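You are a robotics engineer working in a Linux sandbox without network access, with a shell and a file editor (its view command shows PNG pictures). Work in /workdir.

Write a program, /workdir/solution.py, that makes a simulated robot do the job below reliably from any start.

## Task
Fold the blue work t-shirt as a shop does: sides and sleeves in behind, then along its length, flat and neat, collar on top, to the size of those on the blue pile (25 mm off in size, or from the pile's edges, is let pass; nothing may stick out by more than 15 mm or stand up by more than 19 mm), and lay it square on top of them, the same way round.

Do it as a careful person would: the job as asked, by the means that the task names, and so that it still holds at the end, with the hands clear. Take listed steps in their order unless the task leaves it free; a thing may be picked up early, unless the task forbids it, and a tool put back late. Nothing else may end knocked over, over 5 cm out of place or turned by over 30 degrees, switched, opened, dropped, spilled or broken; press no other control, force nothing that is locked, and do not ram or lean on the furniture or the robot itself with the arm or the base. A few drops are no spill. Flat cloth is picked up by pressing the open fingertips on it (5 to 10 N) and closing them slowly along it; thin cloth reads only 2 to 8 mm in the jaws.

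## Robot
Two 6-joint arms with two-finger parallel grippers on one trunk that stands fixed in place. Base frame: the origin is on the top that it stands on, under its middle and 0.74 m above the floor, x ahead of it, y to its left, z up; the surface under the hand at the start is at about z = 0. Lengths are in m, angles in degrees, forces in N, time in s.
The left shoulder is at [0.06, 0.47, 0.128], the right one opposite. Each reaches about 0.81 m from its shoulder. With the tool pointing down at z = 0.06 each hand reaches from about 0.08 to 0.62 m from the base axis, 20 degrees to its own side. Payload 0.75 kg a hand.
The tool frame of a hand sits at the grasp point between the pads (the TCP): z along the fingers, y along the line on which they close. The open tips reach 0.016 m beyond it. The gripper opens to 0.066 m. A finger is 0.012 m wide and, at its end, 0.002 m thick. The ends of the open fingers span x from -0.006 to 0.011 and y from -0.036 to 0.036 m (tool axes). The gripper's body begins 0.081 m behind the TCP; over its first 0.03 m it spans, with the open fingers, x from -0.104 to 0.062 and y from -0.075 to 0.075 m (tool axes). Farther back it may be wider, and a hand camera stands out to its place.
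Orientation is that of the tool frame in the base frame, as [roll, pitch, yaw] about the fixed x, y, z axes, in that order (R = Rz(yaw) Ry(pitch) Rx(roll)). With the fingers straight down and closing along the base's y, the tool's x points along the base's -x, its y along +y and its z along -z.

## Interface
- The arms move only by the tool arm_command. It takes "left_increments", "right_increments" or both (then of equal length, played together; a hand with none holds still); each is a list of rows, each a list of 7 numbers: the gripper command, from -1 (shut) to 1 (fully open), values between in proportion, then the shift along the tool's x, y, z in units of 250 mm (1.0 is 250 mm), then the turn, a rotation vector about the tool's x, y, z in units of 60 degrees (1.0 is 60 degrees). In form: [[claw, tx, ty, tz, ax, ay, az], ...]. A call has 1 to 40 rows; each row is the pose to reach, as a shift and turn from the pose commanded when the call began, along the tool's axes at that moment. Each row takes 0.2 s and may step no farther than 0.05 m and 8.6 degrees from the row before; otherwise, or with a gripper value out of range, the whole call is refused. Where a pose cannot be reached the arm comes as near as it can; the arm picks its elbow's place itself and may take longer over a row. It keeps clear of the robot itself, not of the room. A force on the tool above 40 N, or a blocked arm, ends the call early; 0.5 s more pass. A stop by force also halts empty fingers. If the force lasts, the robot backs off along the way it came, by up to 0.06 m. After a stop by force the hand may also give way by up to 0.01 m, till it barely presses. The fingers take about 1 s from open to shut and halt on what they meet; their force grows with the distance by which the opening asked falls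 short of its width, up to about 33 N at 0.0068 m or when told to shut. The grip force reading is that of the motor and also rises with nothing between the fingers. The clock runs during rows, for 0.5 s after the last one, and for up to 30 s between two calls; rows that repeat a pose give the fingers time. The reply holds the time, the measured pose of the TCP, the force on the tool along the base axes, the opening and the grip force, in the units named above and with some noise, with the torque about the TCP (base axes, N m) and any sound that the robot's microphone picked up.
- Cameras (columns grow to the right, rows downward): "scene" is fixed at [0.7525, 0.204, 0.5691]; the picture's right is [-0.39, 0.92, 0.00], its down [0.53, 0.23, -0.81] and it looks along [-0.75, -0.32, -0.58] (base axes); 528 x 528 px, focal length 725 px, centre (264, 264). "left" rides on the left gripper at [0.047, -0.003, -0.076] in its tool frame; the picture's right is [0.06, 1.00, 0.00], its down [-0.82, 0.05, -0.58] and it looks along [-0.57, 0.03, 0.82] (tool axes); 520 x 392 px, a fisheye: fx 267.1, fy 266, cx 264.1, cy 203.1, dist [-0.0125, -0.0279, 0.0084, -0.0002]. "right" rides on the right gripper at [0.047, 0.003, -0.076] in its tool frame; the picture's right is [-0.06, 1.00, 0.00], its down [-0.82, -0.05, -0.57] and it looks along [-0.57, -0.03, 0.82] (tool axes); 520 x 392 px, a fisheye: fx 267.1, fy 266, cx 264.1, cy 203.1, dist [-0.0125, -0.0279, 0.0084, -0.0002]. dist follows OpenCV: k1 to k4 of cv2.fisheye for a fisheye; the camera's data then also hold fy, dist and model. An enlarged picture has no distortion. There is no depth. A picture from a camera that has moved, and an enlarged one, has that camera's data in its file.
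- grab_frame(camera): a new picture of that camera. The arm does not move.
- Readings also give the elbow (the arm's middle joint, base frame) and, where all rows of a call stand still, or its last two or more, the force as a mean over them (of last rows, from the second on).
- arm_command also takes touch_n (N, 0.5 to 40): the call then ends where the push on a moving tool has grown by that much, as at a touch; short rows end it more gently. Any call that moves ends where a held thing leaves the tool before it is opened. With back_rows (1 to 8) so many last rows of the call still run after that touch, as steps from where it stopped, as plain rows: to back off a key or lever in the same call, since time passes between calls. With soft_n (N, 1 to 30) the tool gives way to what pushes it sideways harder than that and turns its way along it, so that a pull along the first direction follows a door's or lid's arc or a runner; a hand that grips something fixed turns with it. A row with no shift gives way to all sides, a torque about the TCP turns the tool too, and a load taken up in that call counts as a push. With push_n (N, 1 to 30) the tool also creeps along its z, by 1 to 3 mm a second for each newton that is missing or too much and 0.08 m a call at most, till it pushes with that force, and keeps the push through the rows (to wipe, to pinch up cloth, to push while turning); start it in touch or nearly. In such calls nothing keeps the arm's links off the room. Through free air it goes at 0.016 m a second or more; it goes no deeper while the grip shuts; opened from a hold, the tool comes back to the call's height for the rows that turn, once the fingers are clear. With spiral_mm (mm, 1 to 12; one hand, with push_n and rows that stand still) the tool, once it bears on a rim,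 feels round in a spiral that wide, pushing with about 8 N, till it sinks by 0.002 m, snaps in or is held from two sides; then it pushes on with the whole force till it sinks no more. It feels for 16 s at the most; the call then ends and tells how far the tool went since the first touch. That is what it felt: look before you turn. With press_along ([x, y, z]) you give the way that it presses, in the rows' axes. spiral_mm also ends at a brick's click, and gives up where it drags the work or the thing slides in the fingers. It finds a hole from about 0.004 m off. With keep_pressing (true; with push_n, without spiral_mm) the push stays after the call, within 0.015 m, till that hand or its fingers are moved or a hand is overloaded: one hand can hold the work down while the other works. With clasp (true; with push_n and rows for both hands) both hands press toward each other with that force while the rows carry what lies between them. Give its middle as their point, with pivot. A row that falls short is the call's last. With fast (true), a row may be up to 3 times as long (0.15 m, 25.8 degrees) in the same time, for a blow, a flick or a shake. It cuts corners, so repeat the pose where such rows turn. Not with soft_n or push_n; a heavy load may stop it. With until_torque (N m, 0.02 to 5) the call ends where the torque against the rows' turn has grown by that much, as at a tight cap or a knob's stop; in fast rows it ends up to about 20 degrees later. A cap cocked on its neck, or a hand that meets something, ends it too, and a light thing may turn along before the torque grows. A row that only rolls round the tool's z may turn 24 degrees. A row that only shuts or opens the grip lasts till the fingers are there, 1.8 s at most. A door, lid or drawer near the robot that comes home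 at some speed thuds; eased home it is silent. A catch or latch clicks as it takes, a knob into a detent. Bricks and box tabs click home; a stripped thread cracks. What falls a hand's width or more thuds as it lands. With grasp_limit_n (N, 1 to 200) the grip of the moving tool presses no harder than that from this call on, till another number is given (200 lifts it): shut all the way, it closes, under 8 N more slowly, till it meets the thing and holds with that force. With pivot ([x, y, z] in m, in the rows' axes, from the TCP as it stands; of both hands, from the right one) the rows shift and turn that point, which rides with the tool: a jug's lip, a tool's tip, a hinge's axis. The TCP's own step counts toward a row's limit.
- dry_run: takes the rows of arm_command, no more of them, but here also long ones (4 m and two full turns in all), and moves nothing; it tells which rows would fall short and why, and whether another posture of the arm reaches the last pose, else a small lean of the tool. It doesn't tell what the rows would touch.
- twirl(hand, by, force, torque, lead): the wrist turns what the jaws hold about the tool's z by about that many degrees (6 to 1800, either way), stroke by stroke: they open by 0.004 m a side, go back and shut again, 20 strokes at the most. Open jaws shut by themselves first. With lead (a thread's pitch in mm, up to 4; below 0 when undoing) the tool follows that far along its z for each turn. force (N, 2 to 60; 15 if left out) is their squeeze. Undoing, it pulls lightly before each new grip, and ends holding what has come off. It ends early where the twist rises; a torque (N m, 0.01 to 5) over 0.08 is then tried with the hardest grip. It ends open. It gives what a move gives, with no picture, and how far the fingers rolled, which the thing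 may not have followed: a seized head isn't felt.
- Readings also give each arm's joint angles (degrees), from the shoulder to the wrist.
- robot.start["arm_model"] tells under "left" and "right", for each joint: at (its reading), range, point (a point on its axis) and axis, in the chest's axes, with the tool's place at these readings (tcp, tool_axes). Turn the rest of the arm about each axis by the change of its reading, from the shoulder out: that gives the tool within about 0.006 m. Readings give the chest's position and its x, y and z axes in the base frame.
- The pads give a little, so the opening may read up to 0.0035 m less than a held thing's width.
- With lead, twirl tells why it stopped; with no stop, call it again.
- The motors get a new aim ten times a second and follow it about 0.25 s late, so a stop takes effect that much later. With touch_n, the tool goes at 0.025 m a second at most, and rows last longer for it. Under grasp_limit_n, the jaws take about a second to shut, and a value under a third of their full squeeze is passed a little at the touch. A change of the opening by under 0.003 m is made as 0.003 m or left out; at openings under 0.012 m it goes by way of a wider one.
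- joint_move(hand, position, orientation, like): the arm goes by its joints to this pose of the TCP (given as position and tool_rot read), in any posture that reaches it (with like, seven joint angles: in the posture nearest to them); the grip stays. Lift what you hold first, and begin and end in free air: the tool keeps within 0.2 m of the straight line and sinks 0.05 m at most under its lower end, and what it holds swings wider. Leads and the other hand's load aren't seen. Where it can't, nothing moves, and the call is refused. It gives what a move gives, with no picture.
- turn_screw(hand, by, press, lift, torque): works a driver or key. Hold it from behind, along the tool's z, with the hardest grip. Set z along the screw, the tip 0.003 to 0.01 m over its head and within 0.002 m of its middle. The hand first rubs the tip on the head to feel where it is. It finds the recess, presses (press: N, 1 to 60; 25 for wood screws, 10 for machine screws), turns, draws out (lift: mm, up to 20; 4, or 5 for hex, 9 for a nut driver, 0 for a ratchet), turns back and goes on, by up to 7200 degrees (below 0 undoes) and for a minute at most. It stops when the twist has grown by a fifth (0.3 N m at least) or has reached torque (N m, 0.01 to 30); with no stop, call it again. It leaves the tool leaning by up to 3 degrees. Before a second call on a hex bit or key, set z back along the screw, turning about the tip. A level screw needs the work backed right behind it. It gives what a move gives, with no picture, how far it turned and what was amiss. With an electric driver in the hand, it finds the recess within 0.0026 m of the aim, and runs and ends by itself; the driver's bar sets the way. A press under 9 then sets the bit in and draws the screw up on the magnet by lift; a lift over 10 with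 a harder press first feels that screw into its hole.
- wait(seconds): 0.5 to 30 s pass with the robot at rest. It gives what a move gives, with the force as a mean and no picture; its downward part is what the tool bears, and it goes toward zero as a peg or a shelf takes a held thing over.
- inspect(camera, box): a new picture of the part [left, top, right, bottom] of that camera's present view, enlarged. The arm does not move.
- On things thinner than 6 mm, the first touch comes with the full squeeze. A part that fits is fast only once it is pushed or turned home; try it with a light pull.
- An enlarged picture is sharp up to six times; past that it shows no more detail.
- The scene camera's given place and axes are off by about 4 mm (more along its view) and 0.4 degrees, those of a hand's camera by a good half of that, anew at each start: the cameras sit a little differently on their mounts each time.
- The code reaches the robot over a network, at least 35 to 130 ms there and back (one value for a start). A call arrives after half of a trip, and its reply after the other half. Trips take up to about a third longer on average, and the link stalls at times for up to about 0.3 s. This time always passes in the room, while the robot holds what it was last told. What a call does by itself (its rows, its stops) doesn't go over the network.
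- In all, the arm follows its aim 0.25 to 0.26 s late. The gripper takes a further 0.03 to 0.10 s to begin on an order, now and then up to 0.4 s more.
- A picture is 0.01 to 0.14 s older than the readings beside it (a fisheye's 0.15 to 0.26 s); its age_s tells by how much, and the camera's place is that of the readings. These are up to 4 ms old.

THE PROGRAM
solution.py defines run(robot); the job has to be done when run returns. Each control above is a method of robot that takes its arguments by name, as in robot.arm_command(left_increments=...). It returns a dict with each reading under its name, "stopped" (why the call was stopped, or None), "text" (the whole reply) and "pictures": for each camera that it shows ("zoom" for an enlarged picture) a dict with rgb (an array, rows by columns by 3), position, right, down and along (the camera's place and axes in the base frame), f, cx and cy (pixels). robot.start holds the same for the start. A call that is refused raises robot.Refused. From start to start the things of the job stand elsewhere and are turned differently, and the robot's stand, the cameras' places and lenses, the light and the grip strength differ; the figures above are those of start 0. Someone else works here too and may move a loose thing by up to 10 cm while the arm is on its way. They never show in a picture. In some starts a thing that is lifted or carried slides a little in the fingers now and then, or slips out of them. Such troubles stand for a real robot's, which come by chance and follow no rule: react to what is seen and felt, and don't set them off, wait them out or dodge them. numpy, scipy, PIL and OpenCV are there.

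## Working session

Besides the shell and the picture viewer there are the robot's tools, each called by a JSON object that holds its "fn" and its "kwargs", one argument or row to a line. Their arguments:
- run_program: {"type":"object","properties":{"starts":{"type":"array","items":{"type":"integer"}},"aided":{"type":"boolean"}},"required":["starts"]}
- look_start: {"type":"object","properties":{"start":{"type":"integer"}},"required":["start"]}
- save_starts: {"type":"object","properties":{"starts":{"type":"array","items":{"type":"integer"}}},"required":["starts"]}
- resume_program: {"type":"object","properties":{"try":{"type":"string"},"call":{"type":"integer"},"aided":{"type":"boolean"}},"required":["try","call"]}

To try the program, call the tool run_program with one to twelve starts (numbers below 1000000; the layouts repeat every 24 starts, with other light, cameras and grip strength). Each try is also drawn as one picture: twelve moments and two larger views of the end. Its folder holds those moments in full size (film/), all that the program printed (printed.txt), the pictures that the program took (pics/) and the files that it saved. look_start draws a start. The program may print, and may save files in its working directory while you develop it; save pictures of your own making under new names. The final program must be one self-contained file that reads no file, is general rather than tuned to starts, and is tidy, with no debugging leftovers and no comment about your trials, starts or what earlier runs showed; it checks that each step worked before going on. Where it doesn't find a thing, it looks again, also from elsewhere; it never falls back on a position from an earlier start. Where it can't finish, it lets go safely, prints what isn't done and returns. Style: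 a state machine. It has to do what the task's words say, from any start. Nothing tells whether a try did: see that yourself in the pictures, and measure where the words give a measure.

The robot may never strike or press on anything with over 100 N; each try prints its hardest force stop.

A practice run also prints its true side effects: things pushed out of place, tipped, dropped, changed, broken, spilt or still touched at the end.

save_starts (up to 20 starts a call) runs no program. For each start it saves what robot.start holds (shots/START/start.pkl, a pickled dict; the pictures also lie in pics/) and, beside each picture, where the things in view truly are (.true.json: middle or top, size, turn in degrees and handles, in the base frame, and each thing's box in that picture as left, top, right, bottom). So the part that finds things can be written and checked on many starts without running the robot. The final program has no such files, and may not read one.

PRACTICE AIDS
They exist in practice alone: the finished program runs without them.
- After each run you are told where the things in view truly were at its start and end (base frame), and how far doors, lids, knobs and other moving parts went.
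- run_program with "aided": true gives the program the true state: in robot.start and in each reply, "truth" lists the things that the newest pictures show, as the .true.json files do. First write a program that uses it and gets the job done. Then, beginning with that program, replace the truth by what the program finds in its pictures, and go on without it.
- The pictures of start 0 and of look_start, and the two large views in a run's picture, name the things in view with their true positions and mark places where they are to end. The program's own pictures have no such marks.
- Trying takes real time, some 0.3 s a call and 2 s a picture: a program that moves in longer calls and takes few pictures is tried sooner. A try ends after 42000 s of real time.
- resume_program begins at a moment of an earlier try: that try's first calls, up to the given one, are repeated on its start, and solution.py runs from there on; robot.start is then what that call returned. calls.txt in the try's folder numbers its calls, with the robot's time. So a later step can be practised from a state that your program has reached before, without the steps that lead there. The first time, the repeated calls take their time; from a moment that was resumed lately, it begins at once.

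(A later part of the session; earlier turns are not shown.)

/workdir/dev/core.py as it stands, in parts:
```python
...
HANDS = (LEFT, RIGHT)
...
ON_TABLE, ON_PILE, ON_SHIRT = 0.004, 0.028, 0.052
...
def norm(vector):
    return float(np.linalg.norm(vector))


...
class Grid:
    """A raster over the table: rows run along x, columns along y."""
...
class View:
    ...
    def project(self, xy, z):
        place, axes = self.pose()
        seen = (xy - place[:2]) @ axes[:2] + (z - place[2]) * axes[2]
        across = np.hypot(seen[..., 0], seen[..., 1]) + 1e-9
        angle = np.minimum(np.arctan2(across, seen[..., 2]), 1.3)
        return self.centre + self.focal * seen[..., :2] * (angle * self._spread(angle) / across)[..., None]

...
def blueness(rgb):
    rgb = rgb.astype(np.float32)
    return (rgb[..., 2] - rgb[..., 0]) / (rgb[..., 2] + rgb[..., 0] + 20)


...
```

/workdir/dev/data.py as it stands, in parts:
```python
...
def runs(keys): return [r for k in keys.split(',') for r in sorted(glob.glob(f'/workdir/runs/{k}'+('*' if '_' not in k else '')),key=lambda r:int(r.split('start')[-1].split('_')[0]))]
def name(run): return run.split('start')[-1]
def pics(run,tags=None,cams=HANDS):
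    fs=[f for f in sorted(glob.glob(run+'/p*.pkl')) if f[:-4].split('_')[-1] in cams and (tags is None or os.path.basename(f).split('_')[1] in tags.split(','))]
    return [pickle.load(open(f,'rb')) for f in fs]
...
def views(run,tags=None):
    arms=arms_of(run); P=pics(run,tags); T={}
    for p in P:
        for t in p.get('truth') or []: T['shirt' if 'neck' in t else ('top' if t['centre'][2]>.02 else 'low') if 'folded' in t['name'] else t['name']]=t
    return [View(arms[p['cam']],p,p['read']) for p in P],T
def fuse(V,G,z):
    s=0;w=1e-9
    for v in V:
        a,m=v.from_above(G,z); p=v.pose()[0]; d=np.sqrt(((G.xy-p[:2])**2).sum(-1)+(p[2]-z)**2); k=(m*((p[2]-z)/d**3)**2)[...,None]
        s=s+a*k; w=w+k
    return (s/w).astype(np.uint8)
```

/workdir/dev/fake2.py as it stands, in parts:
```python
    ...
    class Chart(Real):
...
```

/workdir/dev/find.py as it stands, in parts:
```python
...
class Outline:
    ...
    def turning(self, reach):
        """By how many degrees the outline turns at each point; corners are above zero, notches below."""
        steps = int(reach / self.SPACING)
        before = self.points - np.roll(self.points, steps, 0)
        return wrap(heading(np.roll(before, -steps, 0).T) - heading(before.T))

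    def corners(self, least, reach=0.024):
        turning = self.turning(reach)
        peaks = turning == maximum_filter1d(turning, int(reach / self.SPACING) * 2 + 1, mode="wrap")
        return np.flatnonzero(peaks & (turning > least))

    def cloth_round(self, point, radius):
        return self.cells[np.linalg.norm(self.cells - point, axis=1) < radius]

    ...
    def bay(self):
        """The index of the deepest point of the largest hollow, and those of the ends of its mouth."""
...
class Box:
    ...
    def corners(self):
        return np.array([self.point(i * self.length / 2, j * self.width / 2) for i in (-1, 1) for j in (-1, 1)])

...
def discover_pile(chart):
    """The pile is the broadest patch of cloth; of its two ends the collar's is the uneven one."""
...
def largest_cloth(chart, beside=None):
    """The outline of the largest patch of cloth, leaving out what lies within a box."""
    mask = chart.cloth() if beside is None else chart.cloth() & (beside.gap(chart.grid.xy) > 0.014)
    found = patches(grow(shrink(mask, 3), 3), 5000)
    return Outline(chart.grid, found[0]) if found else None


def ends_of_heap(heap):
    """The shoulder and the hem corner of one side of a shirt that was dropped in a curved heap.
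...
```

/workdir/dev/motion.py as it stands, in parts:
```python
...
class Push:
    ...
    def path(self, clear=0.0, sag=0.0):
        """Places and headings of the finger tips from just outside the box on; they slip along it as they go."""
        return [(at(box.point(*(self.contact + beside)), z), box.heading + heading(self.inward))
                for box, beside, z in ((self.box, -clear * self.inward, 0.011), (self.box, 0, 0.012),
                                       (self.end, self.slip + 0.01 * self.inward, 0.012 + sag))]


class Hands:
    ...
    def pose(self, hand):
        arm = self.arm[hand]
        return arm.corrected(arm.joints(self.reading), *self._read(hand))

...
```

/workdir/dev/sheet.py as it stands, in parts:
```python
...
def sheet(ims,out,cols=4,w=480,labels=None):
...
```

```bash
cd /workdir && python dev/early.py 035 036; cat dev/data.py; python - <<'E'
import sys; sys.path.insert(0,'/workdir/dev')
from data import *
ims=[];L=[]
run='runs/036_start672'
for tag in ('rested','fetchpile','plan','spread','hover'):
    for p in pics(run,tag,('scene','left')):
        ims.append(p['rgb']);L.append(f"{tag} {p['n']}")
sheet(ims,'/workdir/viz/s.png',4,480,L)
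E
```

```text
035 652       L 4.3 3.9 R 4.7 3.9 tip-H1 [-20.  -3.] rest H0-H1 0.27 | 2nd 2.3 2.3 [ -3. -12.   0.] up 9
035 653       L 4.7 4.4 R 4.7 4.4 tip-H1 [-17.  -7.] rest H0-H1 0.30 | 2nd 4.9 4.7 [-25. -13.  -5.] up 22
035 654       L 4.7 4.5 R 6.7 4.3 tip-H1 [-4. 20.] rest H0-H1 0.24 | 2nd 2.5 2.3 [-6.  8. -2.] up 19
035 655       L 4.4 4.4 R 6.5 4.9 tip-H1 [-18.   5.] rest H0-H1 0.22 | 2nd 3.9 3.6 [ -5. -13.  -2.] up 9
035 656       L 5.3 5.0 R 4.8 4.2 tip-H1 [-12.  14.] rest H0-H1 0.27 | 2nd 0.0 1.8 1.7 [ 38.  -6. -17.] up 39
035 657       L 4.8 4.6 R 4.3 3.7 tip-H1 [-19.   9.] rest H0-H1 0.21 | 2nd 2.5 2.3 [-38.   9.  -1.] up 12
035 658       L 5.7 4.8 R 7.6 4.1 tip-H1 [-8.  8.] rest H0-H1 0.15 | 2nd 1.5 1.1 0.0 0.0 0.0 0.0 0.0 [-35.   5.   0.] up nan
035 659       L 4.2 3.9 R 6.7 5.9 tip-H1 [-26.   0.] rest H0-H1 0.24 | 2nd 0.0 3.9 3.9 [-37.   1.  -7.] up 34
035 660       L 4.6 4.2 R 4.6 3.8 tip-H1 [-17.   7.] rest H0-H1 0.24 | 2nd 0.0 4.2 3.8 [-29.   3.  -5.] up 24
035 661 slide L 4.8 4.5 R 4.8 4.2 tip-H1 [-24.   2.] rest H0-H1 0.20 | 2nd 2.8 2.8 [-23.   6.  -4.] up 37
035 662 slide L 4.3 4.3 R 6.1 4.3 tip-H1 [-8.  9.] rest H0-H1 0.19 | 2nd 3.2 2.9 [-36.  -6.  -5.] up 24
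035 663       L 4.7 4.0 R 7.5 4.3 tip-H1 [-21.   1.] rest H0-H1 0.23 | 2nd 3.0 3.0 [-10.  -7. -13.] up 4
036 664       L 4.7 4.4 R 4.9 4.4 tip-H1 [-7. 16.] rest H0-H1 0.31 | 2nd 2.1 2.1 [  6. -16.   1.] up 26
036 665 slide L 3.7 3.5 R 6.4 5.1 tip-H1 [-16.   9.] rest H0-H1 0.23 | 2nd 6.4 3.9 [-21. -20.  -8.] up 12
036 666       L 4.7 3.9 R 4.7 4.2 tip-H1 [-29.  -8.] rest H0-H1 0.17 | 2nd 3.4 3.4 [-22. -33.  -9.] up 13
036 667       L 3.1 2.7 R 5.1 4.4 tip-H1 [-6. 24.] rest H0-H1 0.26 | 2nd 2.4 2.4 [-17.  -1. -23.] up 27
036 668       L 4.6 4.6 R 5.6 4.6 tip-H1 [-14.   1.] rest H0-H1 0.23 | 2nd 3.3 3.3 [ -9. -21.  -9.] up 25
036 669       L 4.3 4.0 R 4.5 4.0 tip-H1 [-4.  4.] rest H0-H1 0.28 | 2nd 2.2 2.2 [ 11. -13.   2.] up 19
036 670       L 4.0 4.0 R 5.0 4.3 tip-H1 [-15.  10.] rest H0-H1 0.32 | 2nd 2.6 2.3 [-11. -22.  -3.] up 30
036 671 slide L 5.1 5.1 R 5.4 5.1 tip-H1 [-5. 21.] rest H0-H1 0.27 | 2nd 2.2 1.9 [  5. -25. -14.] up 10
036 672       L 3.4 3.1 R 5.2 3.9 tip-H1 [-64.  18.] rest H0-H1 0.22 | 2nd 0.0 0.0 0.0 [41. 41. -5.] up nan
036 673 slide L 4.4 4.1 R 4.4 4.1 tip-H1 [-18.   8.] rest H0-H1 0.29 | 2nd 3.0 3.0 [  0. -20. -19.] up 25
036 674 slide L 4.6 4.2 R 5.3 4.6 tip-H1 [-9.  8.] rest H0-H1 0.16 | 2nd 3.8 3.4 [-19.  -9.  -3.] up 12
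036 675 slide L 4.7 4.3 R 4.7 4.7 tip-H1 [-25.  -5.] rest H0-H1 0.23 | 2nd 3.1 3.1 [ -8. -31. -10.] up 21
import sys,glob,pickle,time,os; sys.path.insert(0,'/workdir/dev')
from find import *
import cam
from sheet import sheet
np.set_printoptions(precision=3,suppress=True,linewidth=200)
ST=pickle.load(open('/workdir/shots/218/start.pkl','rb'))
def runs(keys): return [r for k in keys.split(',') for r in sorted(glob.glob(f'/workdir/runs/{k}'+('*' if '_' not in k else '')),key=lambda r:int(r.split('start')[-1].split('_')[0]))]
def name(run): return run.split('start')[-1]
def pics(run,tags=None,cams=HANDS):
    fs=[f for f in sorted(glob.glob(run+'/p*.pkl')) if f[:-4].split('_')[-1] in cams and (tags is None or os.path.basename(f).split('_')[1] in tags.split(','))]
    return [pickle.load(open(f,'rb')) for f in fs]
def arms_of(run):
    arms={h:Arm(h,ST) for h in HANDS}
    cal=pickle.load(open(run+'/cal.pk','rb')) if os.path.exists(run+'/cal.pk') else pickle.load(open(sorted(glob.glob(run+'/p*.pkl'))[-1],'rb'))['cal']
    for h,(o,m) in cal.items(): arms[h].offsets,arms[h].mount=o,m
    return arms
def views(run,tags=None):
    arms=arms_of(run); P=pics(run,tags); T={}
    for p in P:
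        for t in p.get('truth') or []: T['shirt' if 'neck' in t else ('top' if t['centre'][2]>.02 else 'low') if 'folded' in t['name'] else t['name']]=t
    return [View(arms[p['cam']],p,p['read']) for p in P],T
def fuse(V,G,z):
    s=0;w=1e-9
    for v in V:
        a,m=v.from_above(G,z); p=v.pose()[0]; d=np.sqrt(((G.xy-p[:2])**2).sum(-1)+(p[2]-z)**2); k=(m*((p[2]-z)/d**3)**2)[...,None]
        s=s+a*k; w=w+k
    return (s/w).astype(np.uint8)
```

View /workdir/viz/s.png

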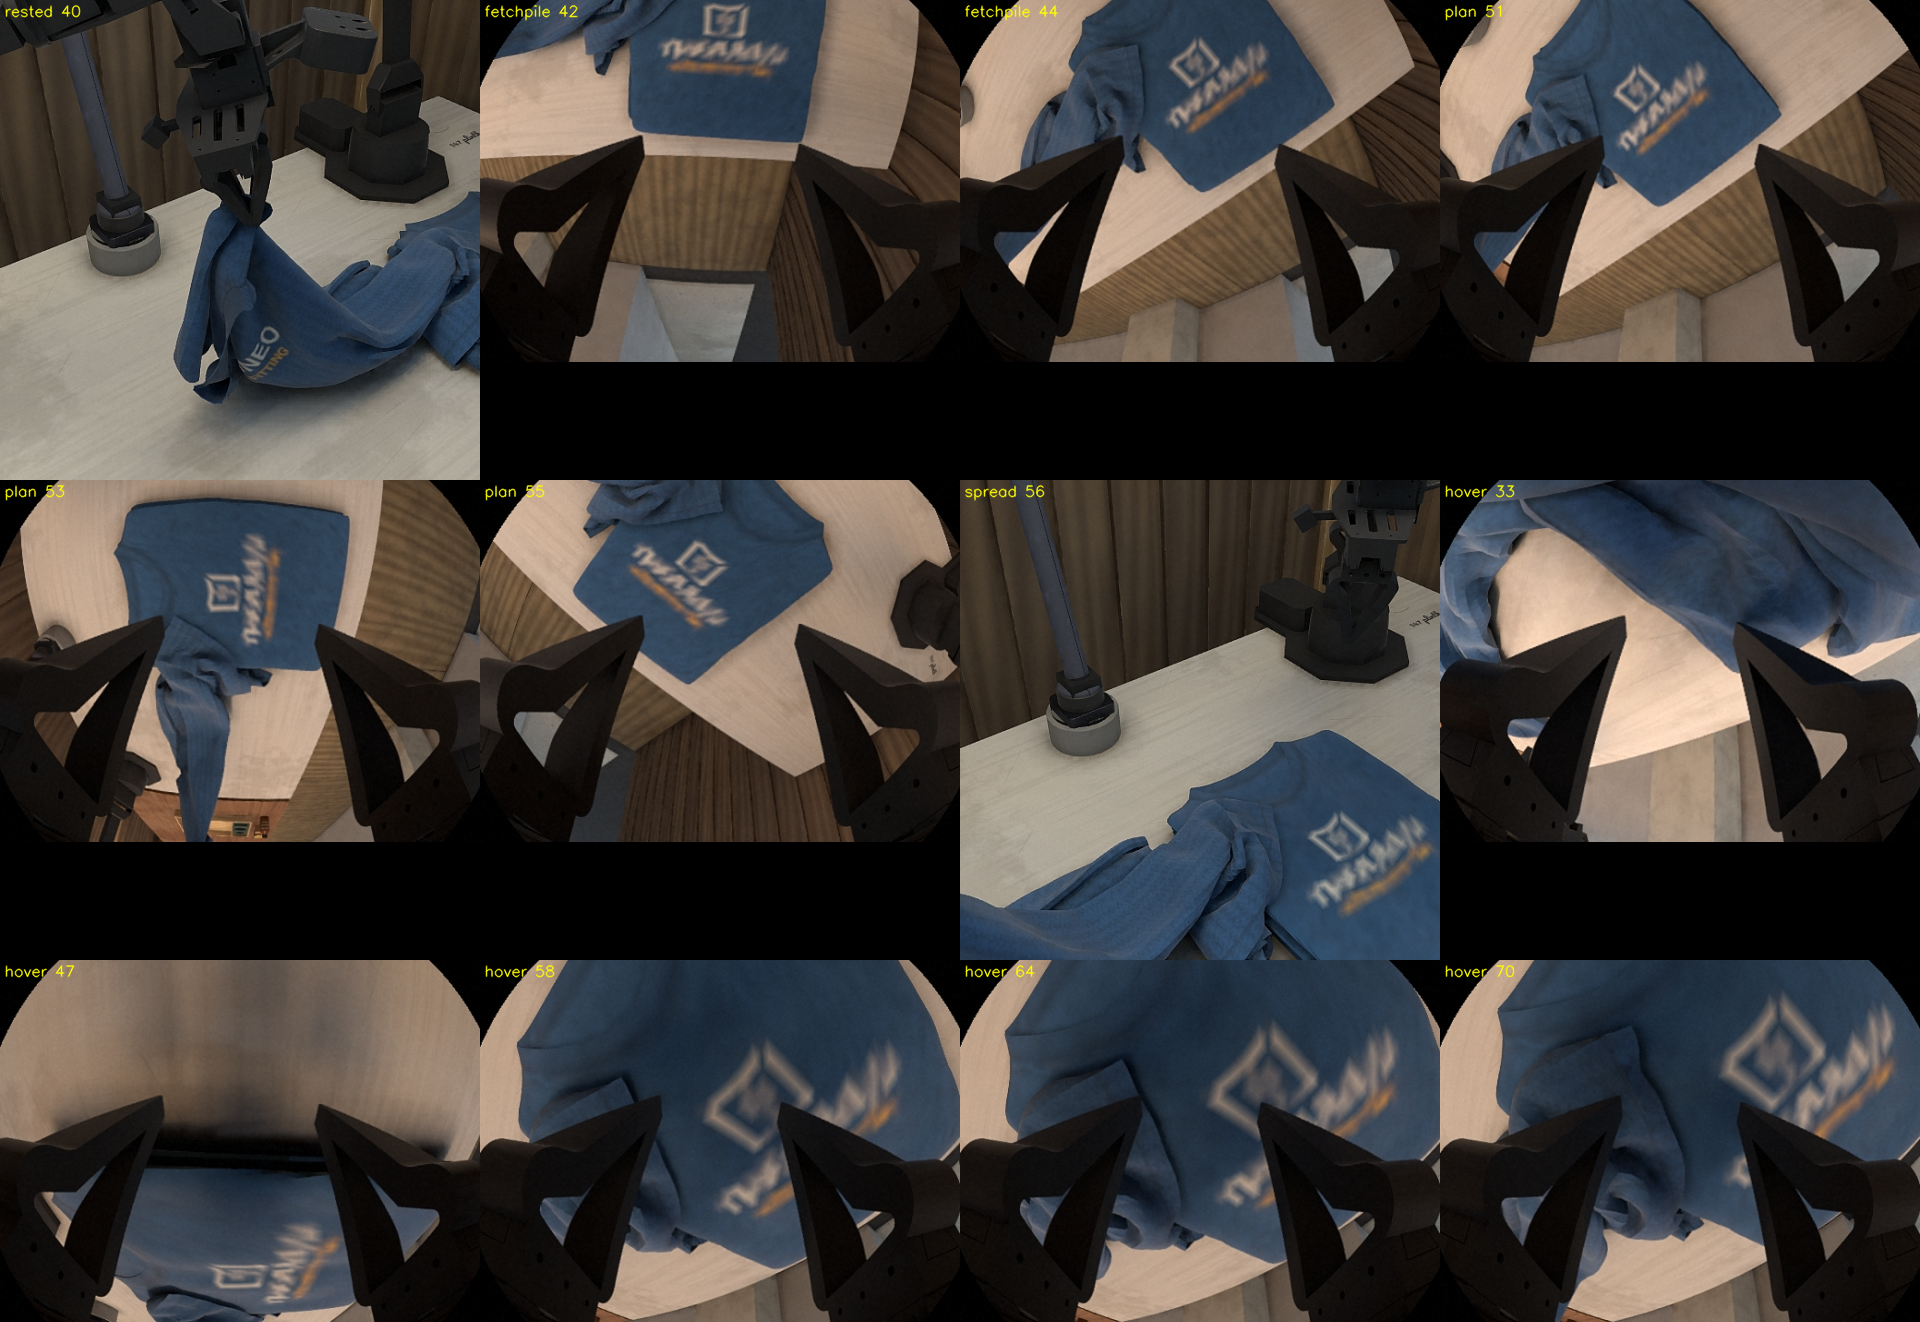

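```bash
cd /workdir && sed -n '/^class Grid/,/^class Calibration/p' dev/core.py; grep -n "^[A-Z_, ]* = " dev/core.py; ls -d runs/0*/ | sed 's/_.*//' | uniq -c | tr '\n' ' '; nproc; df -h /workdir | tail -1
```

```text
class Grid:
    """A raster over the table: rows run along x, columns along y."""

    def __init__(self, x_range, y_range, cell):
        self.origin, self.cell = np.array([x_range[0], y_range[0]]), cell
        self.xy = np.stack(np.meshgrid(np.arange(*x_range, cell), np.arange(*y_range, cell), indexing="ij"), -1)

    def to_world(self, pixels):
        return self.origin + np.asarray(pixels, float)[..., ::-1] * self.cell

    def sample(self, image, xy):
        index = np.rint((np.asarray(xy) - self.origin) / self.cell).astype(int)
        index = np.clip(index, 0, np.array(image.shape[:2]) - 1)
        return image[index[..., 0], index[..., 1]]


def disc(radius):
    return cv2.getStructuringElement(cv2.MORPH_ELLIPSE, (2 * radius + 1, 2 * radius + 1))


def grow(mask, radius):
    return cv2.dilate(mask.astype(np.uint8), disc(radius)) > 0


def shrink(mask, radius):
    return cv2.erode(mask.astype(np.uint8), disc(radius)) > 0


class View:
    """A picture of a hand camera, placed by the calibrated arm."""

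    FIELD = 262

    def __init__(self, arm, picture, reading):
        self.arm, self.q = arm, arm.joints(reading)
        self.rgb = np.asarray(picture["rgb"])
        self.read_place = np.array(picture["position"], float)
        self.read_axes = np.array([picture["right"], picture["down"], picture["along"]], float).T
        self.focal = np.array([picture["f"], picture["fy"]])
        self.centre = np.array([picture["cx"], picture["cy"]]) - 0.5
        self.dist = np.array(picture["dist"])
        self.clear = self._clear_of_fingers(reading[arm.name + "_gripper_width"])

    def _clear_of_fingers(self, opening):
        rows, columns = np.mgrid[:self.rgb.shape[0], :self.rgb.shape[1]]
        u, v = columns - self.centre[0], rows - self.centre[1]
        side = np.abs(u - (0.06 * v + 2) * self.arm.sign * 0.5)
        tip = 1250 * opening
        fingers = (side > tip - 16 + 0.15 * (v + 55)) & (v > -66 + 0.3 * np.clip(side - tip, 0, 130))
        return (np.hypot(u, v) < self.FIELD) & ~fingers

    def pose(self):
        mount = self.arm.mount
        return self.arm.corrected(self.q, self.read_place + self.read_axes @ mount[3:],
                                  self.read_axes @ Rotation.from_rotvec(mount[:3]).as_matrix())

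    def _spread(self, angle):
        return np.polyval(np.r_[self.dist[::-1], 1], angle ** 2)

    def project(self, xy, z):
        place, axes = self.pose()
        seen = (xy - place[:2]) @ axes[:2] + (z - place[2]) * axes[2]
        across = np.hypot(seen[..., 0], seen[..., 1]) + 1e-9
        angle = np.minimum(np.arctan2(across, seen[..., 2]), 1.3)
        return self.centre + self.focal * seen[..., :2] * (angle * self._spread(angle) / across)[..., None]

    def rays(self, pixels):
        """Unit rays in the camera's own axes."""
        flat = (pixels - self.centre) / self.focal
        radius = angle = np.linalg.norm(flat, axis=-1) + 1e-9
        for _ in range(8):
            angle = radius / self._spread(angle)
        return np.column_stack([flat * (np.sin(angle) / radius)[:, None], np.cos(angle)])

    def from_above(self, grid, z):
        """The picture laid onto the plane at height z, and where it is valid."""
        pixels = self.project(grid.xy, z).astype(np.float32)
        valid = cv2.remap(self.clear.astype(np.uint8), pixels, None, cv2.INTER_NEAREST) > 0
        return cv2.remap(self.rgb, pixels, None, cv2.INTER_LINEAR), valid


def blueness(rgb):
    rgb = rgb.astype(np.float32)
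    return (rgb[..., 2] - rgb[..., 0]) / (rgb[..., 2] + rgb[..., 0] + 20)


class Chart:
    """What several views show on the plane at height z, each weighted by its sharpness there."""

    GRID = Grid((0.04, 0.68), (-0.88, 0.88), 0.002)

    def __init__(self, views, z, grid=GRID):
        self.grid = grid
        cloth, bare, dark = (np.zeros(grid.xy.shape[:2]) for _ in range(3))
        for view in views:
            rgb, valid = view.from_above(grid, z)
            place = view.pose()[0]
            height = place[2] - z
            weight = valid * height / (((grid.xy - place[:2]) ** 2).sum(-1) + height ** 2) ** 1.5
            blue = blueness(rgb) > BLUE
            lit = rgb.max(-1) > 0.4 * np.percentile(view.rgb.max(-1)[view.clear], 85)
            cloth += weight * blue
            bare += weight * (lit & ~blue)
            dark += weight * ~(lit | blue)
        self.share = cloth / (cloth + bare + 1e-9)
        self.seen = cloth + bare > 0.5
        self.dark = dark > cloth + bare

    def cloth(self, agreement=0.7):
        return grow(shrink(shrink(grow(self.seen & (self.share > agreement), 3), 3), 2), 2)


class Calibration:
7:LEFT, RIGHT = "left", "right"
8:HANDS = (LEFT, RIGHT)
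9:BLUE = 0.14
10:OPEN = 0.066
13:NECK_WIDTH, HEM_WIDTH = 0.158, 0.455
14:NECK_TO_CORNER, SHOULDER_TO_CORNER, SHOULDER_TO_HEM = 0.69, 0.605, 0.66
15:PILE_HEIGHT = 0.039
16:ON_TABLE, ON_PILE, ON_SHIRT = 0.004, 0.028, 0.052
75:    UPPER, FORE, HAND, SAG = np.hypot(0.3, 0.06), 0.3, 0.2, 0.012
76:    CRANK = np.degrees(np.arctan2(0.06, 0.3))
77:    LOWEST = np.array([-175, -60, CRANK + 10, -175, 12, -175])
78:    HIGHEST = np.array([175, 70, 178, 175, 126, 175])
194:    FIELD = 262
252:    GRID = Grid((0.04, 0.68), (-0.88, 0.88), 0.002)
278:    GRID = Grid((-0.08, 0.64), (-0.8, 0.8), 0.0015)
279:    PLANE = 0.015
280:    SPREAD = np.tile(np.r_[1.5, 0.5, 0.5, 3, 3, 3, [0.004] * 3, [0.002] * 3], 2)
      1 runs/004       1 runs/005       1 runs/006       1 runs/007       1 runs/008       3 runs/009      12 runs/012       8 runs/015       4 runs/016      12 runs/017       8 runs/018       1 runs/019       1 runs/020       1 runs/021       1 runs/022       1 runs/023      12 runs/024       5 runs/025      12 runs/026      12 runs/027       1 runs/028       1 runs/029       3 runs/030      12 runs/031       4 runs/032      12 runs/033      12 runs/034      12 runs/035      12 runs/036 2
/dev/vda        252G   12G   70G  15% /
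```

```bash
cd /workdir && cat > dev/heaps.py <<'E'
"""cache heap outlines + truth"""
import sys; sys.path.insert(0,'/workdir/dev')
from data import *
from multiprocessing import Pool
def one(run):
    f=run+'/heap.pk'
    if os.path.exists(f): return pickle.load(open(f,'rb'))
    try:
        V,T=views(run,'survey'); pile=discover_pile(Chart(V,ON_PILE)); h=largest_cloth(Chart(V,ON_TABLE),pile)
        h.grid=None; h.mask=None; r=(run,h,T['shirt'],pile)
    except Exception as e: return None
    pickle.dump(r,open(f,'wb')); return r
def load(keys):
    with Pool(4) as p: return [r for r in p.map(one,runs(keys)) if r]
if __name__=='__main__':
    for run,h,s,p in load(sys.argv[1]):
        S,H=ends_of_heap(h); e=(H-np.array(s['own_corners'][1][:2]))*1e3
        print(name(run),'L%d'%(int(name(run).split('_')[0])%24),np.round(e),end='; ')
E
time python dev/heaps.py 026,027,031,033,034,035,036
```

```text
481 L1 [0. 3.]; 482 L2 [6. 7.]; 483 L3 [3. 2.]; 484 L4 [-2. -2.]; 487 L7 [5. 8.]; 489 L9 [-3. -0.]; 490 L10 [ 4. -5.]; 491 L11 [-7. -2.]; 492 L12 [-1. -5.]; 506 L2 [7. 4.]; 507 L3 [4. 1.]; 515 L11 [-7. -1.]; 528 L0 [-0.  2.]; 530 L2 [6. 5.]; 531 L3 [3. 1.]; 535 L7 [2. 8.]; 539 L11 [-7. -1.]; 541 L13 [3. 8.]; 554 L2 [7. 7.]; 555 L3 [2. 3.]; 563 L11 [-8.  0.]; 578 L2 [8. 5.]; 579 L3 [1. 2.]; 587 L11 [-7. -2.]; 606 L6 [2. 3.]; 608 L8 [-0.  3.]; 614 L14 [9. 3.]; 615 L15 [-3. -0.]; 616 L16 [-0.  1.]; 617 L17 [-2. -0.]; 618 L18 [-3.  5.]; 619 L19 [2. 6.]; 620 L20 [8. 3.]; 621 L21 [ 4. -8.]; 622 L22 [-4. -6.]; 623 L23 [5. 4.]; 624 L0 [-1.  1.]; 625 L1 [2. 4.]; 626 L2 [7. 7.]; 627 L3 [3. 2.]; 628 L4 [-1. -3.]; 629 L5 [7. 3.]; 631 L7 [4. 7.]; 633 L9 [-4.  2.]; 634 L10 [ 4. -4.]; 635 L11 [-7. -1.]; 636 L12 [ 1. -2.]; 637 L13 [-0.  7.]; 640 L16 [2. 1.]; 641 L17 [-1.  1.]; 642 L18 [-2.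  2.]; 643 L19 [-0.  6.]; 644 L20 [ 5. -1.]; 645 L21 [ 5. -9.]; 646 L22 [-5. -4.]; 647 L23 [4. 3.]; 648 L0 [-3.  3.]; 649 L1 [0. 2.]; 650 L2 [7. 6.]; 651 L3 [ 0. -0.]; 652 L4 [ 0. -3.]; 653 L5 [ 8. -3.]; 654 L6 [6. 7.]; 655 L7 [5. 8.]; 656 L8 [1. 3.]; 657 L9 [-3. -0.]; 658 L10 [ 2. -2.]; 659 L11 [-5.  1.]; 660 L12 [ 0. -1.]; 661 L13 [ 1. 10.]; 662 L14 [8. 2.]; 663 L15 [-2. -2.]; 664 L16 [2. 3.]; 665 L17 [-3. -1.]; 666 L18 [-3.  3.]; 667 L19 [ 5. 11.]; 668 L20 [ 5. -1.]; 669 L21 [ 7. -9.]; 670 L22 [-7. -3.]; 671 L23 [5. 6.]; 672 L0 [-70.  -4.]; 673 L1 [3. 4.]; 674 L2 [7. 7.]; 675 L3 [ 1. -1.]; 
real	1m15.813s
user	2m10.248s
sys	0m16.904s
```

```bash
cd /workdir && python - <<'E'
import sys; sys.path.insert(0,'/workdir/dev')
from heaps import *
R=load('026,027,031,033,034,035,036')
ims=[];L=[]
for run,h,s,p in R:
    n=int(name(run)); H=np.array(s['own_corners'][1][:2])
    deepest,*mouth=h.bay(); narrow=min(mouth,key=lambda e:len(h.cloth_round(h.points[e],.16))); way=1 if narrow==mouth[0] else -1; N=len(h.points)
    T=h.turning(.024); T2=h.turning(.05); C=sorted(h.corners(25),key=lambda c:way*(c-deepest)%N); S=ends_of_heap(h)[0]
    k=int(np.argmin([norm(h.points[c]-H) for c in C]))
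    if k>0 or n>=652: print(n,n%24,'|',*['%s%.0f/%.0f@%.0f,%.0f'%('*' if i==k else '',T[c],T2[c],way*(c-deepest)%N*2,1e3*norm(h.points[c]-S)) for i,c in enumerate(C[:k+2])])
    if n in(672,648,624):
        V,TT=views(run,'survey'); G=Grid((.2,.66),(-.36,.2),.001); im=fuse(V,G,.004)
        for q in h.points: cv2.circle(im,tuple(np.rint((q-G.origin)[::-1]/.001).astype(int).tolist()),0,(255,255,0))
        for c in h.corners(50): cv2.circle(im,tuple(np.rint((h.points[c]-G.origin)[::-1]/.001).astype(int).tolist()),4,(255,0,0))
        ims.append(im[::-1,::-1].copy());L.append(str(n))
sheet(ims,'/workdir/viz/s.png',3,560,L)
E
```

```text
652 4 | *69/83@174,283 64/25@258,351
653 5 | *68/83@196,284 49/17@278,356
654 6 | *59/74@178,295 43/16@256,363
655 7 | *61/71@216,293 60/24@298,360
656 8 | *57/74@204,294 52/19@284,361
657 9 | *68/81@210,287 71/28@296,355
658 10 | *69/75@202,287 52/18@278,351
659 11 | *58/67@218,295 63/26@296,358
660 12 | *68/85@206,287 66/25@288,354
661 13 | *58/70@214,292 66/25@294,356
662 14 | *60/70@216,292 61/22@294,356
663 15 | *68/77@210,291 62/25@288,355
664 16 | *62/76@212,292 73/29@292,354
665 17 | *63/72@216,292 57/22@298,360
666 18 | *56/59@202,294 38/12@266,351
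667 19 | *61/68@210,293 67/25@284,351
668 20 | *62/77@204,290 50/17@280,355
669 21 | *67/81@198,285 60/20@282,354
670 22 | *67/82@194,284 58/20@280,354
671 23 | *58/67@214,297 62/23@294,362
672 0 | 51/21@136,282 *71/86@214,294 29/9@290,360
673 1 | *62/70@212,295 66/27@294,360
674 2 | *58/69@212,295 62/25@292,359
675 3 | *59/72@210,289 59/21@290,355
```

View /workdir/viz/s.png

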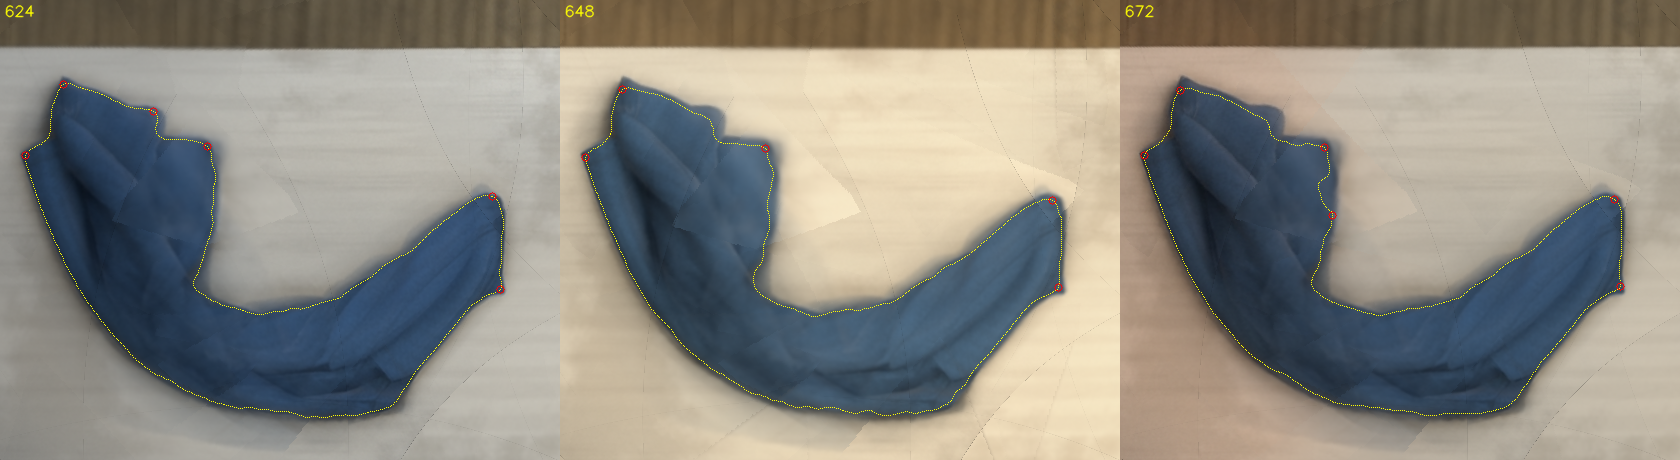

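```bash
cd /workdir && python - <<'E'
import sys; sys.path.insert(0,'/workdir/dev')
from heaps import *
R=load('031,033,034,035,036'); out=[]
for run,h,s,p in R:
    V,T=views(run,'survey')
    for hand in HANDS:
        W=[v for v in V if v.arm.name==hand]
        px=np.concatenate([v.rgb[v.clear][::7] for v in W]); b=blueness(px); br=px.max(-1)
        tb=np.median(b[br>np.percentile(br,75)]); cb=np.median(b[b>tb+.2])
        c=[]
        inner=h.cells[::20]; inner=inner[[np.linalg.norm(h.points-q,axis=1).min()>.02 for q in inner]]
        for v in W:
            uv=np.rint(v.project(inner,.015)).astype(int); ok=(uv[:,0]>=0)&(uv[:,0]<520)&(uv[:,1]>=0)&(uv[:,1]<392)&(np.linalg.norm(inner-v.pose()[0][:2],axis=1)<.3); uv=uv[ok]; uv=uv[v.clear[uv[:,1],uv[:,0]]]
            c+=list(blueness(v.rgb[uv[:,1],uv[:,0]]))
        out.append((int(name(run)),hand=='left',tb,cb,*(np.percentile(c,[2,10,50]) if len(c)>30 else [np.nan]*3),np.percentile(br,85)))
o=np.array(out); o=o[o[:,2].argsort()]; print(o[:8]); print(o[55:62]); print(o[-8:]); print(o[o[:,0]==672]); k=~np.isnan(o[:,4])
for i in(2,3): 
    f=np.polyfit(o[k,i],o[k,5],1); print(i,f,np.std(o[k,5]-np.polyval(f,o[k,i])),np.std(o[k,5]))
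print(np.nanmean(o,0),np.nanstd(o,0))
E
```

```text
[[672.      1.     -0.14    0.235   0.09    0.132   0.192 184.   ]
 [629.      0.     -0.121   0.21    0.158   0.183   0.22  215.   ]
 [637.      0.     -0.114   0.215   0.129   0.171   0.222 216.   ]
 [648.      0.     -0.114   0.205   0.148   0.177   0.216 244.   ]
 [675.      1.     -0.102   0.277     nan     nan     nan 186.   ]
 [633.      0.     -0.101   0.219   0.169   0.2     0.232 223.   ]
 [616.      0.     -0.099   0.221   0.158   0.192   0.232 227.   ]
 [657.      0.     -0.099   0.225   0.174   0.2     0.237 190.   ]]
[[606.      1.     -0.054   0.314   0.185   0.217   0.274 194.   ]
 [636.      0.     -0.053   0.278   0.224   0.249   0.286 188.   ]
 [666.      1.     -0.053   0.319   0.179   0.22    0.275 183.   ]
 [670.      0.     -0.052   0.273   0.218   0.246   0.284 202.   ]
 [650.      1.     -0.051   0.326   0.201   0.213   0.242 204.   ]
 [649.      1.     -0.05    0.323   0.184   0.218   0.279 220.   ]
 [651.      0.     -0.05    0.274   0.196   0.23    0.279 239.   ]]
[[622.      1.     -0.007   0.345   0.239   0.272   0.324 205.   ]
 [634.      0.     -0.007   0.322   0.26    0.287   0.33  189.   ]
 [671.      1.     -0.005   0.367   0.21    0.271   0.333 195.   ]
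 [622.      0.      0.      0.33    0.27    0.299   0.339 198.   ]
 [652.      1.      0.019   0.364   0.268   0.3     0.348 207.   ]
 [659.      1.      0.021   0.389   0.254   0.266   0.317 177.   ]
 [625.      1.      0.042   0.41    0.293   0.313   0.363 199.   ]
 [658.      1.        nan     nan   0.139   0.174   0.23  255.   ]]
[[672.      1.     -0.14    0.235   0.09    0.132   0.192 184.   ]
 [672.      0.     -0.066   0.268   0.212   0.237   0.276 197.   ]]
 ** On entry to DLASCL parameter number  4 had an illegal value
 ** On entry to DLASCL parameter number  4 had an illegal value
 ** On entry to DLASCL parameter number  4 had an illegal value
 ** On entry to DLASCL parameter number  4 had an illegal value
 ** On entry to DLASCL parameter number  5 had an illegal value
 ** On entry to DLASCL parameter number  4 had an illegal value
numpy/_core/fromnumeric.py:3860: RuntimeWarning: Mean of empty slice.
  return _methods._mean(a, axis=axis, dtype=dtype,
numpy/_core/_methods.py:144: RuntimeWarning: invalid value encountered in divide
  ret = ret.dtype.type(ret / rcount)
Traceback (most recent call last):
  File "<stdin>", line 18, in <module>
numpy.linalg.LinAlgError: SVD did not converge in Linear Least Squares
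```

```bash
cd /workdir && sed -n '1,160p' dev/core.py; sed -n '/^class Calibration/,$p' dev/core.py; cat dev/rec.py
```

```text
import cv2
import numpy as np
from scipy.ndimage import gaussian_filter1d, maximum_filter1d
from scipy.optimize import least_squares
from scipy.spatial.transform import Rotation

LEFT, RIGHT = "left", "right"
HANDS = (LEFT, RIGHT)
BLUE = 0.14
OPEN = 0.066

# The work t-shirt, lying flat.
NECK_WIDTH, HEM_WIDTH = 0.158, 0.455
NECK_TO_CORNER, SHOULDER_TO_CORNER, SHOULDER_TO_HEM = 0.69, 0.605, 0.66
PILE_HEIGHT = 0.039
ON_TABLE, ON_PILE, ON_SHIRT = 0.004, 0.028, 0.052


# ---------------------------------------------------------------- geometry

def rot_y(degrees):
    c, s = np.cos(np.radians(degrees)), np.sin(np.radians(degrees))
    return np.array([[c, 0, s], [0, 1, 0], [-s, 0, c]])


def rot_z(degrees):
    c, s = np.cos(np.radians(degrees)), np.sin(np.radians(degrees))
    return np.array([[c, -s, 0], [s, c, 0], [0, 0, 1]])


def heading(vector):
    return np.degrees(np.arctan2(vector[1], vector[0]))


def direction(degrees):
    return np.array([np.cos(np.radians(degrees)), np.sin(np.radians(degrees))])


def wrap(degrees):
    return (degrees + 180) % 360 - 180


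def norm(vector):
    return float(np.linalg.norm(vector))


def unit(vector):
    return np.asarray(vector, float) / norm(vector)


def at(xy, z):
    return np.array([xy[0], xy[1], z], float)


def lean(tilt, toward):
    """The turn that makes downward fingers point a little toward a heading."""
    return rot_z(toward) @ rot_y(-tilt) @ rot_z(-toward)


def tool(yaw, tilt=0.0, toward=0.0):
    """Fingers down, camera facing `yaw`, then leaned."""
    return lean(tilt, toward) @ rot_z(yaw) @ np.diag([-1.0, 1.0, -1.0])


def tip_offset(axes):
    """From the TCP to the point between the finger tips that touches a level surface first."""
    corners = np.array([[-0.005, 0, 0.016], [0.006, 0, 0.016]]) @ axes.T
    weights = np.exp(-(corners[:, 2] - corners[:, 2].min()) / 0.001)
    return weights @ corners / weights.sum()


class Arm:
    """Kinematics of one arm, with the errors of its joint readings and camera mount."""

    UPPER, FORE, HAND, SAG = np.hypot(0.3, 0.06), 0.3, 0.2, 0.012
    CRANK = np.degrees(np.arctan2(0.06, 0.3))
    LOWEST = np.array([-175, -60, CRANK + 10, -175, 12, -175])
    HIGHEST = np.array([175, 70, 178, 175, 126, 175])

    def __init__(self, name, start):
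        self.name = name
        self.sign = 1 if name == RIGHT else -1
        self.shoulder = np.add(start["chest position"], start["arm_model"][name]["point"][1])
        self.offsets = np.zeros(6)
        self.mount = np.zeros(6)

    def joints(self, reading):
        return np.array(reading[self.name + "_joint angles"])[[0, 1, 3, 4, 5, 6]]

    def forward(self, q):
        base = rot_z(self.sign * q[0])
        fore = base @ rot_y(q[1] + q[2])
        axes = fore @ rot_z(self.sign * q[3]) @ rot_y(q[4]) @ rot_z(self.sign * q[5])
        elbow = self.shoulder + (base @ rot_y(q[1] + self.CRANK))[:, 2] * self.UPPER
        return elbow + fore[:, 2] * self.FORE + axes[:, 2] * self.HAND, axes

    def inverse(self, place, axes):
        """Joint angles for a pose; the arm is stretched toward one that is out of reach."""
        wrist = place - axes[:, 2] * self.HAND - self.shoulder
        cosine = (wrist @ wrist - self.UPPER ** 2 - self.FORE ** 2) / (2 * self.UPPER * self.FORE)
        bend = np.arccos(np.clip(cosine, -1, 1))
        pitch = np.degrees(np.arctan2(norm(wrist[:2]), wrist[2])
                           - np.arctan2(self.FORE * np.sin(bend), self.UPPER + self.FORE * np.cos(bend)))
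        rest = (rot_z(heading(wrist)) @ rot_y(pitch + np.degrees(bend))).T @ axes
        return np.array([self.sign * heading(wrist), pitch - self.CRANK, np.degrees(bend) + self.CRANK,
                         self.sign * heading(rest[:, 2]), np.degrees(np.arccos(np.clip(rest[2, 2], -1, 1))),
                         self.sign * heading([-rest[2, 0], rest[2, 1]])])

    def overreach(self, place, axes):
        """How far the wrist, which is aimed high to make up for its sag, lies beyond the arm's length."""
        return norm(place - axes[:, 2] * self.HAND + [0, 0, self.SAG] - self.shoulder) - self.UPPER - self.FORE

    def room(self, place, axes):
        """Degrees left to the nearest joint limit; below zero the pose is out of reach."""
        q = self.inverse(place, axes) - self.offsets
        return min((q - self.LOWEST).min(), (self.HIGHEST - q).min()) - 1000 * max(self.overreach(place, axes), 0)

    def motor_pose(self, place, axes):
        """The pose that the motors read when the tool truly has the given one."""
        return self.forward(self.inverse(place, axes) - self.offsets)

    def within_reach(self, place, axes):
        """The pose, leaned away from the shoulder where the arm is too short for it."""
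        for _ in range(40):
            if self.overreach(place, axes) < -0.002:
                break
            axes = Rotation.from_rotvec(0.02 * np.cross(axes[:, 2], unit(place - self.shoulder))).as_matrix() @ axes
        return place, axes

    def corrected(self, q, place, axes):
        """The true pose of something that rides on the tool and is read at the given pose."""
        read_place, read_axes = self.forward(q)
        true_place, true_axes = self.forward(q + self.offsets)
        turn = true_axes @ read_axes.T
        return true_place + turn @ (place - read_place), turn @ axes

    def radius(self, xy):
        return norm(np.asarray(xy)[:2] - self.shoulder[:2])

    def azimuth(self, xy):
        return heading(np.asarray(xy)[:2] - self.shoulder[:2])

    def first_in_reach(self, tip, options, spare):
        """The tips' place and the first of the tool's axes that get there with room to spare in the joints."""
        tip = np.array(tip, float)
        return tip, max(options, key=lambda axes: min(self.room(tip - tip_offset(axes), axes), spare))

    def leaning_out(self, tip, axes):
        """The tips' place and the given tool, leaned outward as far as it takes to get there."""
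        return self.first_in_reach(tip, [lean(tilt, self.azimuth(tip)) @ axes for tilt in range(0, 61, 2)], 6)

    def reaching(self, tip, yaw=None, toward=None, least=0, spare=20):
        """The tips' place and the most upright tool that gets there."""
        outward = self.azimuth(tip)
        most = int(np.interp(tip[2], (0.0, 0.15), (48, 90)))
        return self.first_in_reach(tip, [
            tool(outward if yaw is None else yaw, tilt, outward if toward is None else toward)
            for tilt in range(least, most + 1, 2)], spare)


class Calibration:
    """Finds the arms' joint errors from features that several views of the table share."""

    GRID = Grid((-0.08, 0.64), (-0.8, 0.8), 0.0015)
    PLANE = 0.015
    SPREAD = np.tile(np.r_[1.5, 0.5, 0.5, 3, 3, 3, [0.004] * 3, [0.002] * 3], 2)

    def __init__(self, arms, views):
        self.arms, self.views = arms, views

    def solve(self):
        """Sets the errors in the arms; returns the fewest good matches that an arm has."""
        errors = np.concatenate([np.r_[arm.offsets, arm.mount] for arm in self.arms]) / self.SPREAD
        for gate, scales in ((0.12, (0.02, 0.005, 0.002)), (0.02, (0.002, 0.001))):
            self._match(gate)
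            if len(self.bare) < 20:
                return 0
            for scale in scales:
                errors = least_squares(self._residuals, errors, args=(scale,), max_nfev=12).x
            self._apply(errors)
        good = np.abs(self._misses()[0]) < 0.002
        owner = np.array([view.arm.name for view in self.views])[self.pairs]
        return min(int((good & (owner == arm.name).any(1)).sum()) for arm in self.arms)

    def _apply(self, errors):
        for arm, own in zip(self.arms, (errors * self.SPREAD).reshape(2, 12)):
            arm.offsets, arm.mount = own[:6], own[6:]

    def _features(self, view):
        rgb, valid = view.from_above(self.GRID, self.PLANE)
        grey = np.log(cv2.cvtColor(rgb, cv2.COLOR_RGB2GRAY).astype(np.float32) + 12) * valid
        mean = cv2.blur(grey, (61, 61)) / (cv2.blur(valid.astype(np.float32), (61, 61)) + 1e-3)
        image = (128 + 127 * np.tanh(3 * (grey - mean) * valid)).astype(np.uint8)
        sift = cv2.SIFT_create(2500, contrastThreshold=0.006)
        found = {point.pt: point for point in sift.detect(image, shrink(valid, 6).astype(np.uint8))
                 if point.size > 3}
        for point in found.values():
            point.angle = 0
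        points, descriptors = sift.compute(image, list(found.values()))
        if not points:
            return None
        xy = self.GRID.to_world([point.pt for point in points])
        bare = self.GRID.sample(~grow(valid & (blueness(rgb) > 0.15), 16), xy)
        return xy, view.rays(view.project(xy, self.PLANE)), descriptors, bare

    def _match(self, gate):
        features = [self._features(view) for view in self.views]
        usable = [i for i, found in enumerate(features) if found is not None]
        pairs, rays, bare = [], [], []
        for i, j in ((i, j) for i in usable for j in usable if j < i):
            (xy_a, rays_a, text_a, bare_a), (xy_b, rays_b, text_b, bare_b) = features[i], features[j]
            cost = (text_a ** 2).sum(1)[:, None] + (text_b ** 2).sum(1) - 2 * text_a @ text_b.T
            cost[np.hypot(xy_a[:, :1] - xy_b[:, 0], xy_a[:, 1:] - xy_b[:, 1]) > gate] = 1e6
            a, b = np.arange(len(cost)), cost.argmin(1)
            best, mutual = cost[a, b], cost.argmin(0)[b] == a
            cost[a, b] = 1e6
            keep = mutual & (best < 0.64 * cost.min(1)) & (best < 230 ** 2)
            a, b = a[keep], b[keep]
            if gate > 0.05 and len(a) >= 10:
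                keep = cv2.estimateAffine2D(xy_a[a] * 1000, xy_b[b] * 1000, ransacReprojThreshold=10)[1]
                a, b = a[keep.ravel() > 0], b[keep.ravel() > 0]
            if len(a) >= 10:
                pairs += [(i, j)] * len(a)
                rays += zip(rays_a[a], rays_b[b])
                bare += list(bare_a[a] & bare_b[b])
        self.pairs, self.rays, self.bare = np.array(pairs), np.array(rays), np.array(bare)

    def _misses(self):
        """By what angle each pair of rays misses, and how far off the table's plane they meet."""
        places, axes = (np.array(part)[self.pairs] for part in zip(*(view.pose() for view in self.views)))
        rays = np.einsum("nkij,nkj->nki", axes, self.rays)
        lengths = -places[..., 2] / rays[..., 2]
        base = places[:, 1] - places[:, 0]
        normal = np.cross(base, rays[:, 0] + rays[:, 1])
        normal /= np.linalg.norm(normal, axis=1, keepdims=True) + 1e-9
        apart = (places + rays * lengths[..., None])[..., :2]
        along = np.cross(normal, [0, 0, 1])[:, :2]
        return (((rays[:, 0] - rays[:, 1]) * normal).sum(1),
                ((apart[:, 0] - apart[:, 1]) * along).sum(1) * (-rays[..., 2] / lengths).min(1) * self.bare)

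    def _residuals(self, errors, scale):
        self._apply(errors)
        misses = np.concatenate(self._misses()) / scale
        return np.r_[0.4 * np.sign(misses) * np.sqrt(np.log1p(misses ** 2)), errors]
"""dev-only recorder around the robot: logs calls, saves pictures with truth"""
import pickle,time,numpy as np,os
np.set_printoptions(precision=3,suppress=True,linewidth=200)
def log(*a):
    with open('log.txt','a') as f: print(*a,file=f)
def START(): return int(os.getcwd().split('start')[-1].split('_')[0])
class Rec:
    def __init__(s,robot):
        s._r=robot; s.start=robot.start; s.Refused=robot.Refused; s.n=0; s.k=0; s.t0=time.time(); s.last=robot.start; s.truth={}; s.tag=''; s.hist=[]; s.hands=None
        s._note(robot.start)
    def _note(s,r):
        for t in r.get('truth') or []:
            s.truth['shirt' if 'neck' in t else ('top' if t['centre'][2]>.02 else 'low') if 'folded' in t['name'] else t['name']]=t
    def __getattr__(s,name):
        def call(**k):
            r=getattr(s._r,name)(**k); s.n+=1; s._note(r)
            if 'left_position' in r: s.last=r
            rd={k_:v for k_,v in s.last.items() if k_ not in('pictures','truth','arm_model')}
            if name=='arm_command':
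                s.hist.append((s.n,s.tag,rd)); pickle.dump(s.hist,open('hist.pkl','wb'))
                log(f"[{s.n} t={r['time_s']} real={time.time()-s.t0:.0f}] {s.tag}",*[f"{h[0].upper()}{np.array(r[h+'_position'])} F{np.round(r[h+'_wrist_force']).astype(int)} w{r[h+'_gripper_width']:.4f}" for h in('left','right') if h+'_increments' in k],r['stopped'] or '')
                extra=[l for l in r['text'].split('\n') if 'reach' in l or not l.startswith(('time_s','left','right','chest')) and l.strip()]
                if extra: log('     text:',' | '.join(extra)[:300])
            if name in('grab_frame','inspect'):
                p=dict(next(iter(r['pictures'].values()))); p.update(cam=k['camera'],read=rd,truth=r.get('truth'),n=s.n)
                if s.hands is not None: p['cal']={h:(a.offsets,a.mount) for h,a in s.hands.arm.items()}
                s.k+=1; pickle.dump(p,open(f"p{s.k:03d}_{s.tag}_{k['camera']}.pkl",'wb'))
            return r
        return call
    def scene(s,tag=None):
        if tag: s.tag=tag
        s.grab_frame(camera='scene'); t=s.truth.get('shirt')
        if t: log('   truth',s.tag,'own',t['own_corners'],'N',t['neck'],'open',t['lies_open'],'top',t['top_z'],'corners',t['corners'])
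```

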